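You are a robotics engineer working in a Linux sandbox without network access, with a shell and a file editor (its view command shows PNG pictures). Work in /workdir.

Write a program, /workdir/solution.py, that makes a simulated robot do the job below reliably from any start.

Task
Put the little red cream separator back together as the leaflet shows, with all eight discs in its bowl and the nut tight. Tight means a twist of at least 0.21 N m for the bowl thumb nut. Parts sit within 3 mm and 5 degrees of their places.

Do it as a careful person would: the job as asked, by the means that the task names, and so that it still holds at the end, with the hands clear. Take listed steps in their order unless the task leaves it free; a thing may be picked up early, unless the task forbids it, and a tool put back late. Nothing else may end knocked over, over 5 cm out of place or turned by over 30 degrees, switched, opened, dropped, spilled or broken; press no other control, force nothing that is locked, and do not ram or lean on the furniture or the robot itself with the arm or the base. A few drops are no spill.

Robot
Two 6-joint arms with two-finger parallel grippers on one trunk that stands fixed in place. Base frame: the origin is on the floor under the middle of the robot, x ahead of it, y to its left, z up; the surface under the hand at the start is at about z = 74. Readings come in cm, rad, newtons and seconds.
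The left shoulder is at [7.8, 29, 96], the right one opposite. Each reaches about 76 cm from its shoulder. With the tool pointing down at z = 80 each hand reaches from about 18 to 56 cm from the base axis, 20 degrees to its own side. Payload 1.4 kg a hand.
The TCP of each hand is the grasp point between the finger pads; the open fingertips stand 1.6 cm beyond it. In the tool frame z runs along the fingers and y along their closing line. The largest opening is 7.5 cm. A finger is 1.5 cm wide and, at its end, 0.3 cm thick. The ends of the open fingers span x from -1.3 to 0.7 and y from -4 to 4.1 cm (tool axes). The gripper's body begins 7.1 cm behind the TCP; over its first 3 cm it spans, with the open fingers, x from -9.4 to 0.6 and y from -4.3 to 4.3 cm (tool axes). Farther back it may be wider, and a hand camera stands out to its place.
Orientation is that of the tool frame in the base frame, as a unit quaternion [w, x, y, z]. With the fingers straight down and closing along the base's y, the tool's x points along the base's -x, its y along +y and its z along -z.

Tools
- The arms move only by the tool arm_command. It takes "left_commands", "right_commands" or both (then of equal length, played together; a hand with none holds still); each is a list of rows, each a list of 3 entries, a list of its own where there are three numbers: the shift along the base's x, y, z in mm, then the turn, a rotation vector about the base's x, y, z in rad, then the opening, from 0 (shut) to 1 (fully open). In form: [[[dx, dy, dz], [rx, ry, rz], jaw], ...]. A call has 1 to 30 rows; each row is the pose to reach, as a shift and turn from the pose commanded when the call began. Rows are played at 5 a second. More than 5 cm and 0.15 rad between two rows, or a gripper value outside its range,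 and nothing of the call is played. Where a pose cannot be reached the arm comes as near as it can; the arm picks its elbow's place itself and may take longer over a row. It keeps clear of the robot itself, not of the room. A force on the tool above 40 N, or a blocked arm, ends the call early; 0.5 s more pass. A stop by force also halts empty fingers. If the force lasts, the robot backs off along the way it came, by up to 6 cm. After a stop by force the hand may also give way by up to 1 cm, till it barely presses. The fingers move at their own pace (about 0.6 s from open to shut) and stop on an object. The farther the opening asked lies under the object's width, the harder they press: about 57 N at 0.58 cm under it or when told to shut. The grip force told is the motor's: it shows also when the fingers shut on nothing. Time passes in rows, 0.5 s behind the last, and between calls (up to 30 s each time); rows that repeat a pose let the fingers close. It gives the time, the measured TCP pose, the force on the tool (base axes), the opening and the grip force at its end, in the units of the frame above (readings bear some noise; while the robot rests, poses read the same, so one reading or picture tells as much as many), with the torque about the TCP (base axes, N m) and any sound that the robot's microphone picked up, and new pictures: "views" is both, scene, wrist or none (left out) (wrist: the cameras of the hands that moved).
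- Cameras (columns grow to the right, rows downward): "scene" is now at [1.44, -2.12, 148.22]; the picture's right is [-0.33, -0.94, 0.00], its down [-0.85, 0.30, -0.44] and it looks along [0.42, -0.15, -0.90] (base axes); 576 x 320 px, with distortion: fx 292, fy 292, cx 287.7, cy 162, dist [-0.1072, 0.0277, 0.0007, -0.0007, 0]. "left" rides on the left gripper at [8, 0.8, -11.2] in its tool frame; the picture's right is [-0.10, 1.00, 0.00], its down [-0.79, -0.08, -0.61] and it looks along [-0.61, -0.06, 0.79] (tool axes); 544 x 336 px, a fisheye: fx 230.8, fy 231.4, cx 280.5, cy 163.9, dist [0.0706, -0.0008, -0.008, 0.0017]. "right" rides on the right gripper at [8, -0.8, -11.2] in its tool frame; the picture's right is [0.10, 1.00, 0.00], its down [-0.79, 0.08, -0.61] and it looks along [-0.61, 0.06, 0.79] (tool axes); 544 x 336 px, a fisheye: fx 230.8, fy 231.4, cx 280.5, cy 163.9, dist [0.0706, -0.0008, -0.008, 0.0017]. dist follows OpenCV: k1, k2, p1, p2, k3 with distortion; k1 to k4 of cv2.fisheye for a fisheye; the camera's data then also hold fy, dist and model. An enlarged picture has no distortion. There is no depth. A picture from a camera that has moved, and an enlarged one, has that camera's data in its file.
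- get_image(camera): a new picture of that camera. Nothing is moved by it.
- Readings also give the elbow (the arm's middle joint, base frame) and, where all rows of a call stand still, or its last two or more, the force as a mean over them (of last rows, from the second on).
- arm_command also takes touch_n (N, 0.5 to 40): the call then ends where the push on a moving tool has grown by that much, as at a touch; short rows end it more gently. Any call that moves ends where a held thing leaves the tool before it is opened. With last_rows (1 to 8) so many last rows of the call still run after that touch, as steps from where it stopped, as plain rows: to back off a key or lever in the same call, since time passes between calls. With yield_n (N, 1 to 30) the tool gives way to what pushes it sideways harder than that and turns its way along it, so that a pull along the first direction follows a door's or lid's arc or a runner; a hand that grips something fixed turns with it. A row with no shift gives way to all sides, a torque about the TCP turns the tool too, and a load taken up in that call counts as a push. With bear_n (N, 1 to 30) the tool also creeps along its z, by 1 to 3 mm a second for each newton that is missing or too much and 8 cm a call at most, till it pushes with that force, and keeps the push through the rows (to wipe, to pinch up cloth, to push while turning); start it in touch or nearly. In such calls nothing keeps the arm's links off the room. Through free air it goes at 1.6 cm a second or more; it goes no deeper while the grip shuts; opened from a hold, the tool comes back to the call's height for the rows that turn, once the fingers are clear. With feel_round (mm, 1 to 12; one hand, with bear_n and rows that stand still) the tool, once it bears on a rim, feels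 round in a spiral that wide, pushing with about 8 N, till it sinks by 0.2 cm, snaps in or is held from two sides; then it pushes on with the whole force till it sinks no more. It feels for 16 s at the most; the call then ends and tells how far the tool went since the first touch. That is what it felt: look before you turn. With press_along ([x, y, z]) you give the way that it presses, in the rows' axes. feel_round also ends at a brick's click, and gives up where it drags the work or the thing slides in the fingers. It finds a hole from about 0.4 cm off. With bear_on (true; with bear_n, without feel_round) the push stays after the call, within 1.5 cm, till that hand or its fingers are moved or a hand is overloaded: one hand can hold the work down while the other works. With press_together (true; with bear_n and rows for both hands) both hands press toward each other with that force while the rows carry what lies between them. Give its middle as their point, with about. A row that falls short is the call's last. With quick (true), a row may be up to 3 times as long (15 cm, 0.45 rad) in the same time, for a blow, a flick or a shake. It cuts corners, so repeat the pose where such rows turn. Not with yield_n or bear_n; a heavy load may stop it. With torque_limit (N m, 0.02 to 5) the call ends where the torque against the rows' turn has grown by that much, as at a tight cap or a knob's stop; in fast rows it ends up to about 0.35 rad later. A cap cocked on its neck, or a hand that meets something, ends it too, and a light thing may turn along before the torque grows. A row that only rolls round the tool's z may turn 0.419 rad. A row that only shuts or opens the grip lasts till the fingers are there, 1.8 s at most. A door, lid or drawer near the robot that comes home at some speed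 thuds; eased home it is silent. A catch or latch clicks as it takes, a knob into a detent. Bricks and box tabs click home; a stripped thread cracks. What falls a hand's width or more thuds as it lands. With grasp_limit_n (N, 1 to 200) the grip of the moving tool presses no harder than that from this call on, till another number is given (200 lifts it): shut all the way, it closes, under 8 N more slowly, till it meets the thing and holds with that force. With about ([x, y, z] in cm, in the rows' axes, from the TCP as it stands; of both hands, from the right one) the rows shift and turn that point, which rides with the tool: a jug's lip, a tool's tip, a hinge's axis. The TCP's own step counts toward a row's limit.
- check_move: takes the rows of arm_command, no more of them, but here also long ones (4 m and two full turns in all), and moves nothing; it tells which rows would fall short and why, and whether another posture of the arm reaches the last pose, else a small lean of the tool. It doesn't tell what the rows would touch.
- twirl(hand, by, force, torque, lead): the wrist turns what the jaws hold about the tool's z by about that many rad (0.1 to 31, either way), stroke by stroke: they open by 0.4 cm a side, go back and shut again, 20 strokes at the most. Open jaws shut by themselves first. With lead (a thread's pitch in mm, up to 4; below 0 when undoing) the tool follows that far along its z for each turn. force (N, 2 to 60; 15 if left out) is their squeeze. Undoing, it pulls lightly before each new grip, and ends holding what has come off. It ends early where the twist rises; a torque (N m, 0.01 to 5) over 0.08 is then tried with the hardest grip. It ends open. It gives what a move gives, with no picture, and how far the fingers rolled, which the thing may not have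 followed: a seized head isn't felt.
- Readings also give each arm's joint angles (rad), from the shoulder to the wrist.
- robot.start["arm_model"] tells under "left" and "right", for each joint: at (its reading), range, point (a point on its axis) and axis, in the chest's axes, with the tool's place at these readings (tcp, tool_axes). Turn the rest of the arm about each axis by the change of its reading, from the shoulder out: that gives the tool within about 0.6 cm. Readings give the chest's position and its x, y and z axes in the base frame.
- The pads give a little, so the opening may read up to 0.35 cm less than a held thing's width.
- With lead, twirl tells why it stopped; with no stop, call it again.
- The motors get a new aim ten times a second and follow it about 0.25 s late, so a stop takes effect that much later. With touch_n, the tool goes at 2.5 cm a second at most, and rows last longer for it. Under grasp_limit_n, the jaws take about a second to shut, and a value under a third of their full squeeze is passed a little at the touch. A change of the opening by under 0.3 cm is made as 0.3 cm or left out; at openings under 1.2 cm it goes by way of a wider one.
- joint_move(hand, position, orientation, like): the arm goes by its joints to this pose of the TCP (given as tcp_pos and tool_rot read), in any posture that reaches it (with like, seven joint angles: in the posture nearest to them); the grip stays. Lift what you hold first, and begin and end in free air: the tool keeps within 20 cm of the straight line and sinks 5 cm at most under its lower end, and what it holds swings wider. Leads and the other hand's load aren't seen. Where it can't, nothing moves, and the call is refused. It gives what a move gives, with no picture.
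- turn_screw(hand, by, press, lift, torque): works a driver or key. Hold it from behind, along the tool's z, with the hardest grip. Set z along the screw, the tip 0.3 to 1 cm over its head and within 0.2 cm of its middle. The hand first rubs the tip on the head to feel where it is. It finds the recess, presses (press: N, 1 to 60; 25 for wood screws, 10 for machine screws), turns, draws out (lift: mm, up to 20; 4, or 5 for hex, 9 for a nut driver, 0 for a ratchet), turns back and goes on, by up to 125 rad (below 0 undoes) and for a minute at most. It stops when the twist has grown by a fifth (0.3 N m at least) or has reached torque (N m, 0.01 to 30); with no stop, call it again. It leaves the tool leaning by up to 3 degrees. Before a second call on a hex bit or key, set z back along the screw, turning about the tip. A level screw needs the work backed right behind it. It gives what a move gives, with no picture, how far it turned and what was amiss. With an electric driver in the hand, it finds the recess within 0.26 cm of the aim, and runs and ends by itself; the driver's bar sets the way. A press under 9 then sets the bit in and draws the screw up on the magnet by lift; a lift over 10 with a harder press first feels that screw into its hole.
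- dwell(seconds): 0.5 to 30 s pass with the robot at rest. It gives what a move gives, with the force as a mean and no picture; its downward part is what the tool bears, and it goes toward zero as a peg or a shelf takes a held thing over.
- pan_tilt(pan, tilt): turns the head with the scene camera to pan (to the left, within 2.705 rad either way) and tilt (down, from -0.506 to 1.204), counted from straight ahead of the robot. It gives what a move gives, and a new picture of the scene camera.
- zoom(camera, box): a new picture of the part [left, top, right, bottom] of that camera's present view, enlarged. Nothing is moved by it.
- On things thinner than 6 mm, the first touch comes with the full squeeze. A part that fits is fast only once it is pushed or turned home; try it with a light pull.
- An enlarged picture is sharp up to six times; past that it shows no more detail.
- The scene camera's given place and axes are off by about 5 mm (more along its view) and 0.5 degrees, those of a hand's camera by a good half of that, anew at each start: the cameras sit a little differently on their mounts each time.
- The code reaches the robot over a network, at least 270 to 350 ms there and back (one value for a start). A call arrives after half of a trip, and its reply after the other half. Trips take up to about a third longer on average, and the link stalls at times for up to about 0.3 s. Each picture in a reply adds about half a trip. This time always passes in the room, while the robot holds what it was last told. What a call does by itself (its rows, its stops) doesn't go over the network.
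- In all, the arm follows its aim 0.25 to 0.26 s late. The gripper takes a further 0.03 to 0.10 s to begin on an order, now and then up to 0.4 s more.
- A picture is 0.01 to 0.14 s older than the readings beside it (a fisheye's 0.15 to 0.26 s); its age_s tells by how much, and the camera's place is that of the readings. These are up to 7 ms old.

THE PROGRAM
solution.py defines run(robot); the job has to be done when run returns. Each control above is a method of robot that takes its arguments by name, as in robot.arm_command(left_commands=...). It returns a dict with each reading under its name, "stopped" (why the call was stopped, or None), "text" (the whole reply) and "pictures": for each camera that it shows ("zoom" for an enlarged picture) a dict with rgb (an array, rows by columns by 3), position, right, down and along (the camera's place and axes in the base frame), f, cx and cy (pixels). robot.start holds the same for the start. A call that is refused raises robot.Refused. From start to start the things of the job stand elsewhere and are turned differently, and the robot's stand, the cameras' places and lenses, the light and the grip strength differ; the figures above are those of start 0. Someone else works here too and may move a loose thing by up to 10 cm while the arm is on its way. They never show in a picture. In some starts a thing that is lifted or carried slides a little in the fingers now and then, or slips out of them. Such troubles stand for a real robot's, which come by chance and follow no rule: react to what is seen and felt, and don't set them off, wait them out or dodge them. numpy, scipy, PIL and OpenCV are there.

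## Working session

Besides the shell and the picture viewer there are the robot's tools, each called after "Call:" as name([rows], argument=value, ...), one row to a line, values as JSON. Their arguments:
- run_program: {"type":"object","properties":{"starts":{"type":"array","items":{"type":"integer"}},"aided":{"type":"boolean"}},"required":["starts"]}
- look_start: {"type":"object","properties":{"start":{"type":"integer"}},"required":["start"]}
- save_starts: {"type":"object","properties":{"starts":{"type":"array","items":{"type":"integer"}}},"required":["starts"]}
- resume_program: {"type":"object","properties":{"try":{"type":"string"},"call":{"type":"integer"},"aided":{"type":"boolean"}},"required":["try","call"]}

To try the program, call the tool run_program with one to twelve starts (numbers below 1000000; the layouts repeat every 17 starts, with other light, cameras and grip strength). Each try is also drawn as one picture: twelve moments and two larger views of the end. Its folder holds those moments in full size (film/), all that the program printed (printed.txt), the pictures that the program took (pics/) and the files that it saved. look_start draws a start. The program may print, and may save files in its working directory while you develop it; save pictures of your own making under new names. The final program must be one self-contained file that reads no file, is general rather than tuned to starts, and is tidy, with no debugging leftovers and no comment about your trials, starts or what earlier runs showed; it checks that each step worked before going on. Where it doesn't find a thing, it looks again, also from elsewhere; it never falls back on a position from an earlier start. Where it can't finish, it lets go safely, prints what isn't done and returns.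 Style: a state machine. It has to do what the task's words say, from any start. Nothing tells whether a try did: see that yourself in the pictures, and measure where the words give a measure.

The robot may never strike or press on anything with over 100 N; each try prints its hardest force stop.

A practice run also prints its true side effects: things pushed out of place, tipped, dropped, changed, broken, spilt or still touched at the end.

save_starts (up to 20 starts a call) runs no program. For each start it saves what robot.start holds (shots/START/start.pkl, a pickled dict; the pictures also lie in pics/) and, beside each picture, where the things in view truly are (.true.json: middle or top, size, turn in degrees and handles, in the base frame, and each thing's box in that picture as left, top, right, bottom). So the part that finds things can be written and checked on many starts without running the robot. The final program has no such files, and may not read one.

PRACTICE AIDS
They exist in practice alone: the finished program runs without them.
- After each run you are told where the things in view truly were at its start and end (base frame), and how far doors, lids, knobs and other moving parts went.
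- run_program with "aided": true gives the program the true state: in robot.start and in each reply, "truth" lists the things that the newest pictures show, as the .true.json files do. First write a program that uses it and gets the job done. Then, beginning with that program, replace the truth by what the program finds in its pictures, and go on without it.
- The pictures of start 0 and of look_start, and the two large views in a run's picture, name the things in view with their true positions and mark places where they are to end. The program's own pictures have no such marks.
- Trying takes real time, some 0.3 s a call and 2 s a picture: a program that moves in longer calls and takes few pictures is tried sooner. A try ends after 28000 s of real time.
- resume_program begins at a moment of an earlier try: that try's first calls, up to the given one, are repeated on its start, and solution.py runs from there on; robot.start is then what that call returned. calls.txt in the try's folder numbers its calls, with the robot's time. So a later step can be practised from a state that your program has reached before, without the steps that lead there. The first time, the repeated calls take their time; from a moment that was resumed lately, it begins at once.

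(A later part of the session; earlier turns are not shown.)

```bash
cd /workdir; ls; wc -l dev/src/*.py
```

```text
__pycache__
dev
pics
runs
shots
solution.py
start0
   338 dev/src/a_geometry.py
   295 dev/src/b_vision.py
   219 dev/src/c_parts.py
   370 dev/src/d_arm.py
   286 dev/src/e_world.py
   307 dev/src/f_plan.py
   785 dev/src/g_job.py
  2600 total
```

```bash
cd /workdir; cat dev/src/g_job.py
```

```text
# ---------------------------------------------------------------- the job

MOST_SETBACKS = 12      # for each step
AWKWARD = 4.5           # cost of a plan over which a part is rather set down for the other arm
HOPELESS = 25.0         # and over which a fallen part is rather turned over between the hands


class Failure(Exception):
    """The job can't go on."""


def lined_up(T, target, keep_bearing=False):
    """The target, turned about its axis to be nearest to the pose unless its bearing matters."""
    return target if keep_bearing else pose(target[:3, 3], swing(T[:3, 2], target[:3, 2]) @ T[:3, :3])


def load_of(part, plan):
    """The part in the frame of the tool that has just gripped it."""
    slip = apply(inverse(plan.arm.tool) @ part.T @ plan.hold, plan.contact) - plan.contact
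    return Body(part.pieces, pose(slip * [1, 0, 1]) @ inverse(plan.hold))


class Job:
    """A state machine: each state is a method that returns the next state."""

    def __init__(self, robot):
        self.robot = robot
        self.world = World(robot)
        self.steps = list(STEPS)
        self.arm = self.part = self.plan = None
        self.load = None            # the held part, in the tool frame
        self.setbacks, self.failed_plans, self.grip_higher = 0, [], 0.0
        self.lost_at = None         # where a lost part was last known to be
        self.stroke = None          # tool poses round the nut
        self.turned = None          # how far the nut has been turned since it was put on
        self.nut_resists = False

    def note(self, *what): pass

    @property
    def step(self):
        return self.steps[0]

    @property
    def grip(self):
        return self.plan.grip

    @property
    def support(self):
        return self.world.of_kind(self.step.on)[0]

    @property
    def held(self):
        pieces = self.load.pieces
        if self.part.kind is RING and self.arm.width < 5.4:     # it is squashed between the fingers
            across, squash = self.plan.hold[:3, 1], 1 - (self.arm.width + 0.15) / (2 * RING.shape.radius)
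            pieces = [(RING.shape, pose(rotation=np.eye(3) - squash * np.outer(across, across)))]
        return Body(pieces, self.arm.tool @ self.load.T)

    def candidates(self):
        return [part for part in self.world.of_kind(self.step.kind) if not part.seated]

    def seat(self, height=0.0):
        """Where the part of this step belongs, or a pose that much higher."""
        seat = self.support.T @ pose(UP * (self.step.height + height))
        if self.step.bearing is not None:
            seat = seat @ spin(yaw_of(self.world.stand.T) + self.step.bearing - yaw_of(seat))
        return seat

    def seat_for(self, T, height=0.0):
        """The same, turned as the part at this pose best goes there."""
        return lined_up(T, self.seat(height), self.step.bearing is not None)

    def tool_over_seat(self, height):
        return self.seat_for(self.held.T, height) @ inverse(self.load.T)

    def off_seat(self):
        """The twist by which the part lies off its seat."""
        return twist_to(self.seat_for(self.part.T), self.part.T)

    def sits(self):
        return np.all(sizes(self.off_seat()) < (0.3, self.step.play, self.step.lean * DEG))

    def clear_height(self):
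        """Height over the seat at which the part passes over the tower."""
        return max(part.top for part in self.world.tower) - self.seat()[2, 3] + 1.2

    def lowest(self):
        """How near over its seat the held part is brought; the fingertips that reach under the ring stay clear."""
        under = self.held.position[2] - apply(self.arm.tool, finger_points(self.arm.width))[:, 2].min()
        return self.step.drop + (max(under, 0) if self.part.kind is RING else 0)

    def can_insert(self):
        """Tells whether the hand, as it now holds the part, has reach and room at the seat."""
        world, arm = self.world, self.arm
        tools = np.array([self.tool_over_seat(height) for height in (self.lowest(), self.step.mouth + 0.8)])
        gaps = np.minimum(hand_clearance(world, arm, tools, arm.width, world.tower),
                          clearance(world, apply_all(tools, finger_points(arm.width))) + 0.3)
        self.note("room", gaps.round(2), arm.joints_for(tools)[1].round(2))
        return gaps.min() > -0.2 and arm.joints_for(tools)[1].min() > -0.03

    def grips(self, plan=None):
        """Tells by the opening whether the fingers are shut on the part."""
        plan = plan or self.plan
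        width = plan.arm.width
        return 2.35 < width < 5.95 if self.part.kind is RING else -0.45 < width - plan.grip.width < 0.25

    def grip_pose(self):
        """The tool's pose at the part, with the fingertips clear of what lies under the part."""
        goal = self.part.T @ self.plan.hold
        floor = self.seat(0.12)[2, 3] if self.world.on_tower(self.part) else floor_under(self.part) - 0.1
        return raised(goal, max(floor - lowest_tip(goal, self.grip.width), 0) + self.grip_higher)

    def delivery(self, grip):
        """The pose to which the hand brings the part of this step, and how far it comes down to that."""
        lowest = self.step.drop + (grip.depth - grip.height) * (self.step.kind is RING)
        return self.seat(lowest), self.clear_height() - lowest + 0.5

    def plan_for(self, part, target, rise, keep_bearing):
        """The better of the two arms' ways to take the part to the target, or None."""
        plans = [best_plan(self.world, arm, part, target, rise, keep_bearing, self.failed_plans)
                 for arm in self.world.arms]
        return min(filter(None, plans), key=lambda plan: plan.cost + (plan.arm is not self.arm), default=None)

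    def plan_to_seat(self, part):
        return self.plan_for(part, *self.delivery(grip_for(part)), self.step.bearing is not None)

    def plan_to_pass_on(self, direct_cost):
        """A plan to set the part down where the other arm gets at it well, if that is the better way."""
        part, places = self.part, free_places(self.world, self.part)
        if not places or part.holder or part.kind is PLUG or len(part.pieces) > 1 or self.world.on_tower(part):
            return None
        moved = Part(part.kind, pose(places[0]))
        first, second = self.plan_for(part, moved.T, pick_rise(moved), False), self.plan_to_seat(moved)
        if first and second and max(first.cost, second.cost + 2.5) < direct_cost:
            return replace(first, to_seat=False)
        return None

    def plan_to_give(self):
        """A plan to pick a fallen part up and hold it out to the other hand, or None."""
        plans = [best_giving(self.world, arm, self.part, *self.delivery(GRIPS[self.part.kind]), self.failed_plans)
                 for arm in self.world.arms]
        return min(filter(None, plans), key=lambda plan: plan.cost, default=None)

    def setback(self, what):
        """Counts an attempt at this step that has failed."""
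        self.note("setback", what)
        self.setbacks += 1
        if self.setbacks >= MOST_SETBACKS:
            raise Failure(f"the {self.step.kind.name} {what}")

    # ------------------------------------------------------------ moves

    def travel(self, arm, goal, **options):
        if arm.move(route(self.world, arm, goal, self.load if arm is self.arm else None), **options):
            raise Blocked

    def rise(self, height):
        self.arm.move([(raised(self.arm.tool, height), True, BRISK)])

    def park(self, arm):
        if np.linalg.norm((arm.tool - arm.parked())[:3, 3]) > 3:
            self.travel(arm, arm.parked())

    def take_over(self, arm):
        """Makes this arm the one that works."""
        for other in self.world.arms:
            if other is not arm:
                self.arm = other
                self.park(other)
        self.arm = arm
        if not arm.calibrated:
            self.calibrate(arm)

    def overlook(self, aside, back, turned, tilt):
        """Brings the hand high over the table, short of a point beside the stand, and turns it inward (degrees)."""
        arm, side = self.arm, np.sign(self.arm.turret[1])
        height = max(body.top for body in self.world.bodies()) + 10
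        way = (self.world.stand.position + [0, side * aside, 0] - arm.turret) * [1, 1, 0]
        place = arm.turret * [1, 1, 0] + unit(way) * min(np.linalg.norm(way) - back, 44) + UP * min(height, 102)
        heading = np.arctan2(way[1], way[0]) - side * turned * DEG
        arm.move(route(self.world, arm, pose(place, tool_axes(heading, tilt * DEG))), FULL_OPENING)

    def calibrate(self, arm):
        """Looks at the table from a few sides to learn the arm's errors."""
        fingers_found, views = False, 0
        for view in ((22, 8, 25, 15), (5, 9, -20, 25), (15, 14, 0, 20), (10, 5, 10, 30), (30, 10, 0, 20)):
            self.overlook(*view)
            fingers_found = fingers_found or arm.find_fingers()
            views += fingers_found and self.world.locate_camera(arm.look_round())
            self.note("calibrate", arm.side, fingers_found, views)
            if views == 2:
                arm.calibrated = True
                return
        raise Failure(f"the {arm.side} hand's camera can't find its bearings")

    def look_at(self, part):
        """A close picture of the part's place from the hand that best gets there, or None."""
        view = best_view(self.world, part, self.setbacks)
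        if not view:
            return None
        arm, tool = view
        self.take_over(arm)
        self.travel(arm, tool, opening=FULL_OPENING)
        reach = part.kind.shape.radius + 3.5
        return arm.look(np.vstack([part.points(), part.middle + Lathe.revolve((reach, 0), HEADINGS)]))

    def receive(self, plan):
        """The other hand comes and grips the part that is held out.  Returns the part in its tool frame, or None."""
        world, taker, part = self.world, plan.arm, Part(self.part.kind, self.held.T)
        world.belief.renew(part, spread(0.3, 3 * DEG), self.arm.camera_rates(part.position))
        self.travel(taker, backed(part.T @ plan.hold, STAND_OFF), opening=plan.grip.opening)
        for back in (3.0, 0.0):
            picture = taker.look(part.points())
            fit = world.observe(picture, part, tries=5)
            self.note("receive", picture, fit)
            if fit.support < GOOD_FIT:
                return None
            for _ in range(2):
                if taker.move([(backed(part.T @ plan.hold, back), True, SLOW)]):
                    return None
        self.note("at grip", twist_to(part.T @ plan.hold, taker.tool))
        taker.set_opening(0, 2, grasp_limit_n=plan.grip.force)
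        self.note("closed", taker.width)
        return load_of(part, plan) if self.grips(plan) else None

    def lower(self, height, speed):
        """Lowers the held part to a height over its seat; the soft arm limits the push.  Returns the height reached."""
        self.arm.move([(self.tool_over_seat(height), True, speed)], free=False)
        self.note("descend", height, twist_to(self.tool_over_seat(0), self.arm.tool))
        return (self.held.position - self.seat()[:3, 3])[2]

    @staticmethod
    def let_go(arm, opening, rise):
        """Opens the hand and draws it up."""
        arm.set_opening(opening, 2)
        arm.move([(raised(arm.tool, 1.5), True, SLOW), (raised(arm.tool, rise), True, BRISK)])

    # ------------------------------------------------------------ measurements

    def measure_tower(self, body):
        """Measures the tower in a picture that holds the body, too.  Returns the picture and whether it was seen."""
        rim = self.world.rim
        crown = rim.points()
        picture = self.arm.look(np.vstack([body.points(), crown[crown[:, 2] > rim.top - 0.5]]))
        marks = dict.fromkeys([rim, self.support, self.world.tower[-1]])
        fits = [self.world.observe(picture, mark, [body]) for mark in marks]
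        self.note("tower", fits)
        return picture, any(fit.support > GOOD_FIT for fit in fits)

    def measure_load(self, picture):
        """Measures how the part sits in the fingers; it may have swung round between them.  Returns if it was seen."""
        arm, held = self.arm, self.held
        pivot, screens = apply(arm.tool, self.plan.contact), self.world.screens(picture, [held])

        def fitted(angle, scale):
            body = Body(held.pieces, motion(np.r_[0, 0, 0, angle * arm.tool[:3, 1]], pivot) @ held.T)
            prior = spread(np.array([0.2, 0.04, 0.2]) * scale, np.array([1, 3, 1]) * scale * DEG, arm.tool[:3, :3])
            fit = match(picture, [body], screens, pivot, prior, tries=3)
            return fit, Body(held.pieces, motion(fit.twist, pivot) @ body.T)

        fit, body = fitted(0, 1)
        if fit.support < 0.5:
            swings = np.arange(-90, 91, 15) * DEG if self.part.kind.tumbles else [0]
            options = [(fit, body)] + [fitted(angle, 3) for angle in swings]
            fit, body = max(options, key=lambda option: option[0].support > GOOD_FIT
                            and coverage(picture, option[1], screens) - 0.05 * sizes(twist_to(held.T, option[1].T))[2])
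        if fit.support > GOOD_FIT:
            self.load.T = inverse(arm.tool) @ body.T
        self.note("measure", picture, fit, twist_to(held.T, body.T))
        return fit.support > GOOD_FIT

    def measure_held(self):
        """Measures the tower and the held part.  Returns for each whether it was seen."""
        if not self.grips():
            raise Slipped
        picture, tower_seen = self.measure_tower(self.held)
        return tower_seen, self.measure_load(picture)

    def measure_placed(self, depth=0.0):
        """Measures the part that was let go, so deep under its seat or higher.  Returns whether it was seen."""
        world, part = self.world, self.part
        part.T = expected = lined_up(part.T, self.seat(-depth))
        if part in world.parts:
            world.take_out(part)
        picture, _ = self.measure_tower(part)
        world.parts.append(part)

        def fit_at(height, scale):
            part.T = raised(expected, height)
            noise = spread(np.array([0.12, 0.12, 0.2]) * scale, [2 * DEG * scale, 2 * DEG * scale, part.kind.turns])
            world.belief.renew(part, noise, self.support.rates(part.position))
            return world.fit(picture, part, tries=3)

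        lowest = -1.0 if part.kind is NUT else -self.step.play      # lower down it would be the part beneath
        for scale, heights in ((1, [0.0]), (1, [0.3]), (3, np.arange(0, self.step.mouth + 0.7, 1.2))):
            fits = [(fit.support, height) for height in heights for fit in [fit_at(height, scale)[2]]
                    if fit.support > GOOD_FIT and height + fit.twist[2] > lowest]
            if fits:
                world.take_in(picture, *fit_at(max(fits)[1], scale))
                break
        else:
            part.T = expected
        self.note("verify", picture, fits, self.off_seat())
        return bool(fits)
< truncated lines 307-463 >
....world, self.arm, self.part
        world.take_out(part)
        self.load = load_of(part, self.plan)
        nearly_seated = np.all(sizes(self.off_seat()) < (0.7, self.step.mouth + 0.3, 10 * DEG))
        arm.move([(raised(arm.tool, 0.8 if nearly_seated else pick_rise(part)), True, 1.0)])
        self.note("lifted", arm.width)
        if not self.grips():
            raise Slipped
        return self.aim if nearly_seated else self.carry

    def hand_over(self):
        """The hand holds a fallen part out, and the other hand takes it the right way up."""
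        world, giver, kind, opening = self.world, self.arm, self.part.kind, self.grip.opening
        seen = self.measure_load(giver.look(self.held.points()))
        exchange = seen and best_exchange(world, giver, self.load, kind, *self.delivery(GRIPS[kind]))
        if not exchange:
            self.setback("can't be turned over")
            return self.put_back
        offer, plan = exchange
        self.note("offer", offer[:3, 3], offer[:3, 2], plan.cost, angle_between(plan.hold[:3, 2], -UP) / DEG)
        self.travel(giver, offer)
        world.bracing, load = {giver: (giver.tool, giver.width)}, None
        with contextlib.suppress(Blocked, Slipped, self.robot.Refused):
            load = self.receive(plan)
        if load:
            self.arm, self.plan, self.load = plan.arm, plan, load
        leaver, world.bracing = world.other_arm(self.arm), {self.arm: (self.arm.tool, self.arm.width)}
        try:
            leaver.set_opening(max(opening, plan.grip.opening), 2)
            leaver.move([(backed(leaver.tool, STAND_OFF), True, 1.0)])
            self.park(leaver)
        finally:
            world.bracing = {}
        if not load:
            self.setback("can't be passed from hand to hand")
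        return self.carry if load and plan.cost < np.inf else self.put_back

    def carry(self):
        if self.plan.target is None:
            return self.hand_over
        if not self.plan.to_seat:
            self.part.T = self.plan.target
            return self.put_back
        self.travel(self.arm, self.seat_for(self.plan.target, self.clear_height()) @ inverse(self.load.T))
        return self.align

    def align(self):
        """Lines the part up with its seat and brings it to just over the seat's mouth."""
        seen = self.measure_held()
        if not all(seen):
            self.rise(2.0)
            seen = self.measure_held()
        if not seen[0]:
            return self.look_for_tower
        if not (seen[1] and self.can_insert()):
            self.setback("is not held fit for its seat")
            if not seen[1]:
                self.part.doubt()
            return self.put_back
        self.arm.move([(self.tool_over_seat(self.clear_height() - 0.3), True, SLOW),
                       (self.tool_over_seat(self.step.mouth + 0.8), True, 1.0)])
        return self.aim

    def aim(self):
        height = self.step.mouth + 0.8
        for _ in range(3):
            self.measure_held()
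            if not self.can_insert():
                self.setback("sits badly in the fingers")
                return self.put_back
            level, _, askew = sizes(twist_to(self.held.T, self.seat_for(self.held.T, height)))
            self.arm.settle(self.tool_over_seat(height), (0.07, 0.35))
            self.note("aim", level, askew / DEG, twist_to(self.held.T, self.seat_for(self.held.T, height)))
            if level < 0.4 and askew < 3 * DEG:
                break
        return self.insert

    def insert(self):
        """Lowers the part.  Where it lands on a rim, it is lifted and aimed anew."""
        step = self.step
        if step.drop:
            stages = [(self.lowest(), self.lowest() + (0.9 if step.kind is RING else 0.55))]
        else:
            stages = [(-step.push, np.clip(step.mouth / 2, 0.35, 0.6))]
        if step.mouth - 1.1 > stages[0][0] + 0.5:
            stages.insert(0, (step.mouth - 1.1, step.mouth - 0.5))
        for (height, bar), speed in zip(stages, (SLOW, 1.0)):
            reached = self.lower(height, speed)
            if reached > bar:
                self.setback("does not go onto its seat")
                self.arm.move([(self.tool_over_seat(max(step.mouth, reached) + 0.8), True, SLOW)])
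                return self.aim
        if step.kind is RING:
            self.arm.settle(self.tool_over_seat(height), (0.1, 0.2), 2)
            self.note("settled", twist_to(self.tool_over_seat(0), self.arm.tool))
        return self.release

    def release(self):
        self.part.T, self.load = self.held.T, None
        rise = self.clear_height() + 0.5 - self.off_seat()[2]
        self.let_go(self.arm, self.grip.opening, max(rise, pick_rise(self.part)))
        return self.verify

    def verify(self):
        """Looks whether the part sits on its seat; if not, it is taken up again."""
        seen = self.measure_placed()
        if not (seen and self.sits()):
            self.rise(2.5)
            seen = self.measure_placed()
        if not seen:
            self.setback("is not seen on its seat")
            return self.look_around
        if not self.sits():
            self.setback("does not sit right")
            return self.choose
        return self.brace if self.part.kind is NUT else self.next_step

    def next_step(self):
        self.part.seated = True
        self.setbacks, self.failed_plans, self.grip_higher, self.turned = 0, [], 0.0, None
        self.world.doubts, self.lost_at = [], None
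        self.steps.pop(0)
        return self.choose

    # ------------------------------------------------------------ states: tightening the nut

    def nut_frame(self):
        """The pose of the nut for which the fingers are set; they cover it all along the thread."""
        return self.seat(0.2 - THREAD)

    def brace(self):
        """One hand takes hold of the hood, for the bowl spins freely on its spindle."""
        world, hood = self.world, self.world.of_kind(HOOD)[0]
        self.turned = self.turned or 0.0
        best = best_brace(world, hood, self.nut_frame(), world.tower + [self.part])
        if not best:
            raise Failure("the hands can't get at the bowl to tighten the nut")
        arm, hold, turner = best
        self.note("brace", arm.side, angle_between(hold[:3, 2], -UP) / DEG)
        if not turner.calibrated:
            self.take_over(turner)
        self.take_over(arm)
        for height in (5.0, 2.0):
            self.travel(arm, raised(hood.T @ hold, height), opening=FULL_OPENING)
            picture = arm.look(np.vstack([hood.points(), self.part.points(), raised(hood.T, -3)[:3, 3]]))
            fits = [world.observe(picture, part, tries=3) for part in (world.stand, hood)]
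            self.note("hover", picture, fits)
            if max(fit.support for fit in fits) < GOOD_FIT:
                self.setback("can't be tightened, for the bowl is not seen")
                self.park(arm)
                world.find_tower()
                return self.brace
        arm.move([(hood.T @ hold, True, 0.8)])
        arm.settle(hood.T @ hold, (0.08, 0.3))
        self.note("at grip", twist_to(hood.T @ hold, arm.tool))
        arm.set_opening(0, 2, grasp_limit_n=30)
        self.note("closed", arm.width, twist_to(hood.T @ hold, arm.tool))
        if abs(arm.width - GRIPS[HOOD].width) > 0.45:
            self.setback("can't be tightened, for the bowl is not held")
            self.let_go(arm, FULL_OPENING, 5.0)
            return self.brace
        arm.move([(raised(hood.T @ hold, -1.0), True, SLOW)], free=False)
        self.note("descend", twist_to(hood.T @ hold, arm.tool))
        world.bracing, self.arm = {arm: (arm.tool, arm.width)}, turner
        self.stroke = best_stroke(world, turner, self.nut_frame(), world.tower + [self.part])[1]
        if self.stroke is None:
            raise Blocked
        self.note("stroke", turner.side, len(self.stroke), angle_between(self.stroke[0][:3, 2], -UP) / DEG)
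        return self.reach_nut

    def leave_bowl(self):
        """Both hands let go, the one at the nut first."""
        self.let_go(self.arm, self.grip.opening, 4.0)
        self.arm.move(route(self.world, self.arm, self.arm.parked()))
        (self.arm,), self.world.bracing = self.world.bracing, {}
        self.arm.move([(self.arm.tool, True, SLOW)], free=False)
        self.let_go(self.arm, FULL_OPENING, 7.0)

    def reach_nut(self):
        """The other hand comes over the nut and looks how far it has run down."""
        self.travel(self.arm, raised(self.nut_frame() @ self.stroke[0], 3.5), opening=self.grip.opening)
        seen = self.measure_placed(-self.off_seat()[2])
        depth = -self.off_seat()[2]
        self.note("turns", self.turned / TURN, depth)
        if self.turned > 4 * TURN and depth < 0.15 or self.turned < TURN and not seen:
            self.setback("does not take the thread")
            self.leave_bowl()
            self.turned = None
            return self.choose
        if self.turned > 12 * TURN:
            self.setback("does not get tight")
        return self.tighten if self.nut_resists or self.turned > 8.5 * TURN else self.screw

    def twist(self, angle, force, torque, speed):
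        """Turns the nut stroke by stroke, clockwise for an angle over 0.  Returns whether it met the torque."""
        arm, goal, sense = self.arm, self.turned + angle, int(np.sign(angle))
        tools = self.nut_frame() @ self.stroke[::sense]
        while (goal - self.turned) * sense > 15 * DEG:
            arm.move([(tools[0], True, 0.8)])
            arm.settle(tools[0], (0.12, 0.25), 2)
            arm.set_opening(0, 2, grasp_limit_n=force)
            self.note("closed", arm.width, arm.torque)
            if not self.grips():
                raise Slipped
            for piece in [tools] if speed == FAST else np.array_split(tools[1:], len(tools) // 2):
                legs = [(raised(tool, -0.5), True, speed) for tool in piece]
                stopped = arm.move(legs, free=False, torque_limit=torque) or ""
                resists = "torque" in stopped or sense * arm.torque[2] > torque + FRICTION
                self.note("twist", arm.width, arm.torque, twist_to(piece[-1], arm.tool))
                if stopped or resists:
                    break
            reached = int(np.argmin([sizes(twist_to(arm.tool, tool))[2] for tool in tools]))
            self.turned += sense * reached * (HEADINGS[1] - HEADINGS[0])
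            arm.set_opening(self.grip.opening, 2)
            arm.move([(tool, True, FAST) for tool in tools[reached::-1]])
            if resists:
                return True
            if stopped:
                raise Blocked
        return False

    def screw(self):
        """Runs the nut down the thread."""
        self.nut_resists = self.twist(2 * TURN, 25, 0.18, FAST)
        return self.reach_nut

    def tighten(self):
        """Turns slowly with the hardest grip.  The nut is tight when it resists twice at the same place."""
        self.nut_resists = self.twist(TURN / 2, 60, TIGHT, 1.0)
        place = self.turned
        if not (self.nut_resists and self.twist(TURN / 8, 60, TIGHT, 1.0) and self.turned - place < 35 * DEG):
            return self.reach_nut
        if self.turned < 4 * TURN and self.off_seat()[2] > -0.35:
            return self.unscrew
        self.leave_bowl()
        return self.next_step

    def unscrew(self):
        """The nut has jammed at the top of the thread: it is turned back to let it start anew."""
        self.setback("jams on the thread")
        self.twist(-self.turned - TURN / 2, 60, 2 * TIGHT, FAST)
        self.turned, self.nut_resists = 0.0, False
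        return self.reach_nut

    # ------------------------------------------------------------ states: troubles and the end

    def recover(self):
        """The part has slipped out of the fingers, unless it has only given way in them."""
        self.setback("keeps slipping out of the fingers")
        if self.world.bracing:
            self.nut_resists = self.turned > 4 * TURN
            self.let_go(self.arm, self.grip.opening, 3.5)
            return self.reach_nut
        if self.load:
            if self.grips():
                return self.carry
            if self.world.on_tower(self.held):
                return self.release
            self.part.T, self.load = self.held.T, None
        self.let_go(self.arm, self.grip.opening, 2.0)
        return self.look_around

    def back_off(self):
        """The arm has met something or its own limits."""
        self.setback("can't be reached")
        if not self.plan:
            return self.choose if self.world.parts else self.survey
        if self.world.bracing:
            self.leave_bowl()
        self.rise(3.0)
        if self.turned is not None:
            return self.brace
        if self.load:
            return self.put_back if self.setbacks % 4 == 0 else self.carry
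        self.failed_plans.append(self.plan)
        return self.choose

    def put_back(self):
        """Sets the held part down at its place or, if it can't rest there as it is held, on a free one."""
        world, arm, part = self.world, self.arm, self.part
        touched = world.holders_at(part.position) + world.tower * world.on_tower(part)
        if not (part.sure and part.lean < 15 * DEG
                and pose_costs(world, arm, part.T @ inverse(self.load.T), 3.0, arm.width, touched) < 20):
            part.T = resting_pose(world, arm, part, self.load)
            part.doubt()
        goal = part.T @ inverse(self.load.T)
        goal = raised(goal, max(floor_under(part) - 0.1 - lowest_tip(goal, arm.width), 0))
        arm.move(route(world, arm, raised(goal, pick_rise(part)), self.load))
        arm.settle(raised(goal, pick_rise(part)), (0.1, 0.4))
        arm.move([(goal, True, SLOW)], free=False)
        self.load = None
        self.let_go(arm, self.grip.opening, pick_rise(part))
        world.put_down(part)
        self.failed_plans.append(self.plan)
        return self.choose

    def finish(self):
        for arm in self.world.arms:
            self.arm = arm
            self.park(arm)

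    def give_up(self, reason):
        """Lets go of everything safely and tells what is left to do."""
        for needed, action in ((self.world.bracing, self.leave_bowl), (self.load, self.put_back),
                               (self.world.parts, self.finish)):
            if needed:
                with contextlib.suppress(Blocked, Slipped, self.robot.Refused):
                    action()
        print(f"Stopped: {reason}.  Not done:", ", ".join(step.kind.name for step in self.steps))


def run(robot):
    job = Job(robot)
    state = job.survey
    while state:
        try:
            state = state()
        except Slipped:
            state = job.recover
        except (Blocked, robot.Refused):
            state = job.back_off if job.steps else None
        except Failure as failure:
            state = job.give_up(failure)
```

```bash
cd /workdir; sed -n 305,466p dev/src/g_job.py
```

```text
        self.note("verify", picture, fits, self.off_seat())
        return bool(fits)

    # ------------------------------------------------------------ states: finding the parts

    def survey(self):
        world = self.world
        for arm in world.arms:
            arm.move([(arm.parked(), False, FAST)])
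        for pan in (0.0, 0.6, -0.7):
            for _, guess in search(world.head.aim(pan, 1.0), STAND, pose((45, 0, MAT)), (30, 55), 2):
                centre = guess[:3, 3]
                pictures = [world.head.look(centre + [1, 0, 1], 60)]
                world.admit(world.sightings(pictures[0], STAND, centre, (6, 6), False))
                if world.parts:
                    world.stand.seated, world.leaflet = True, Body(LEAFLET, world.stand.T)
                    pictures += [world.head.look(centre + [ahead, aside, 1], 60)
                                 for ahead in (-8, 9) for aside in (25, -30)]
                    complete = world.find_in(pictures, centre, (28, 60))
                    for part in world.parts:
                        part.sure |= bool(part.lean < 15 * DEG)
                    return self.choose if complete else self.look_elsewhere
        raise Failure("the stand is not found")

    def inspect(self):
        """Looks from close by which way up the part lies."""
        picture = self.look_at(self.part)
        found = picture and self.world.identify(picture, self.part)
        self.note("inspect", picture, found, *[(part.middle, part.lean / DEG) for part in self.world.parts[-1:]])
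        if not found:
            self.setback("is not where it seemed to be")
        return self.choose if found else self.look_around

    def look_around(self):
        """Looks for a lost part near its last place, with the scene camera and then from close by."""
        world, kind = self.world, self.part.kind
        if self.part in world.parts:
            world.take_out(self.part)
            world.doubts.append(self.part.middle)
        if self.part.sure or self.lost_at is None:
            self.lost_at = self.part.middle * [1, 1, 0] + UP * MAT
        self.turned = None
        self.park(self.arm)
        picture = world.head.look(self.lost_at, 50)
        found = world.find_in([picture], self.lost_at, (14, 14))
        self.note("around", picture, found, *[(part.middle, part.lean / DEG) for part in world.parts[-1:]])
        if not found and kind.tumbles:
            picture = self.look_at(Part(kind, pose(self.lost_at)))
            found = picture and world.find_in([picture], self.lost_at, (8, 8))
            self.note("near", picture, found, *[(part.middle, part.lean / DEG) for part in world.parts[-1:]])
        return self.choose if found else self.look_elsewhere

    def look_elsewhere(self):
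        """Searches the whole table with the scene camera."""
        world = self.world
        for arm in world.arms:
            self.park(arm)
        for offset in ((-14, 34), (14, 34), (-14, -42), (12, -42), (-14, 0), (14, 0), (0, 58), (0, -64)):
            centre = world.stand.position + (*offset, 1)
            picture = world.head.look(centre, 60)
            self.note("elsewhere", picture, [kind.name for kind in world.missing()])
            if world.find_in([picture], centre, (20, 30)):
                return self.choose
        return self.look_closely

    def look_closely(self):
        """Looks with the hand cameras into the places that are hidden from the scene camera."""
        world = self.world
        for arm in world.arms:
            self.take_over(arm)
            for view in ((18, 0, 40, 25), (38, 8, 0, 25)):
                self.overlook(*view)
                pictures = [arm.look_round(), arm.enlarged((172, 100), 100), arm.enlarged((372, 100), 100)]
                self.note("closely", pictures[0], [kind.name for kind in world.missing()])
                if world.find_in(pictures, arm.tool[:3, 3] * [1, 1, 0] + [8, 0, MAT], (24, 28)):
                    return self.choose
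        if not (self.candidates() or world.doubts):
            raise Failure(f"the {self.step.kind.name} is not found")
        world.doubts = []
        return self.choose

    def look_for_tower(self):
        """The tower is not under the hand; someone may have moved it."""
        self.setback("can't be lined up, for the separator is not seen")
        self.park(self.arm)
        found = self.world.find_tower()
        self.note("tower found", found, self.world.stand.position)
        return self.carry if found else self.put_back

    # ------------------------------------------------------------ states: taking a part to its seat

    def choose(self):
        """Picks the part, the arm and the grip for the next step."""
        if not self.steps:
            return self.finish
        if not self.candidates():
            return self.look_elsewhere
        for self.part in sorted(self.candidates(), key=lambda part: level_distance(part.position, self.seat()[:3, 3])):
            if not (self.part.sure or self.world.on_tower(self.part)):
                return self.inspect
            plan = self.plan_to_seat(self.part)
            if not plan or plan.cost > AWKWARD:
                plan = self.plan_to_pass_on(plan.cost if plan else np.inf) or plan
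            if self.part.lean > 40 * DEG and (not plan or plan.cost > HOPELESS):
                plan = self.plan_to_give() or plan
            if plan:
                self.plan = plan
                needed = self.world.arms if plan.target is None else [plan.arm]
                unready = [arm for arm in needed if not arm.calibrated]
                self.take_over(unready[0] if unready else plan.arm)
                return self.choose if unready else self.approach
        self.setback("can't be brought to its place by either arm")
        return self.look_around

    def approach(self):
        """Brings the open hand over the part and measures where that is."""
        world, arm, part = self.world, self.arm, self.part
        self.travel(arm, raised(part.T @ self.plan.hold, pick_rise(part)), opening=self.grip.opening)
        picture = arm.look(part.points())
        fit = world.observe(picture, part, tries=3)
        if fit.support < GOOD_FIT:
            world.belief.loosen(part, world.resting_spread(part, True))
            fit = world.observe(picture, part, tries=5)
        self.note("approach", picture, fit)
        if fit.support < GOOD_FIT:
            self.setback("is not where it was")
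            self.failed_plans.append(self.plan)
            return self.verify if world.on_tower(part) else self.look_around
        return self.grasp

    def grasp(self):
        world, arm, part, grip = self.world, self.arm, self.part, self.grip
        goal = self.grip_pose()
        high, low = [pose((part.axis if grip.wall else UP) * height) @ part.T @ self.plan.hold
                     for height in (pick_rise(part) - 0.5, over_grip(part, grip) + grip.depth + 0.4)]
        if arm.move([(high, True, BRISK), (low, True, BRISK)]):
            raise Blocked
        arm.settle(low, (0.2, 0.6))
        arm.move([(goal, True, 0.8)], free=False)
        self.note("descend", twist_to(goal, arm.tool))
        if arm.tool[2, 3] - goal[2, 3] < 0.7:
            arm.settle(goal, (0.12, 0.2), 2)
            if grip.press:
                arm.move([(raised(goal, -grip.press), True, SLOW)], free=False)
            self.note("at grip", twist_to(goal, arm.tool))
            arm.set_opening(0, 2, grasp_limit_n=grip.force)
            self.note("closed", arm.width)
            if self.grips():
                return self.lift
            self.grip_higher += 0.15 if arm.width > grip.width else -0.1
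        self.setback("can't be gripped")
        self.failed_plans.append(self.plan)
        self.let_go(arm, grip.opening, pick_rise(part))
        world.belief.loosen(part, world.resting_spread(part, True))
        part.doubt()
        return self.verify if world.on_tower(part) else self.choose

    def lift(self):
        world, arm, part = self.world, self.arm, self.part
        world.take_out(part)
        self.load = load_of(part, self.plan)
        nearly_seated = np.all(sizes(self.off_seat()) < (0.7, self.step.mouth + 0.3, 10 * DEG))
```

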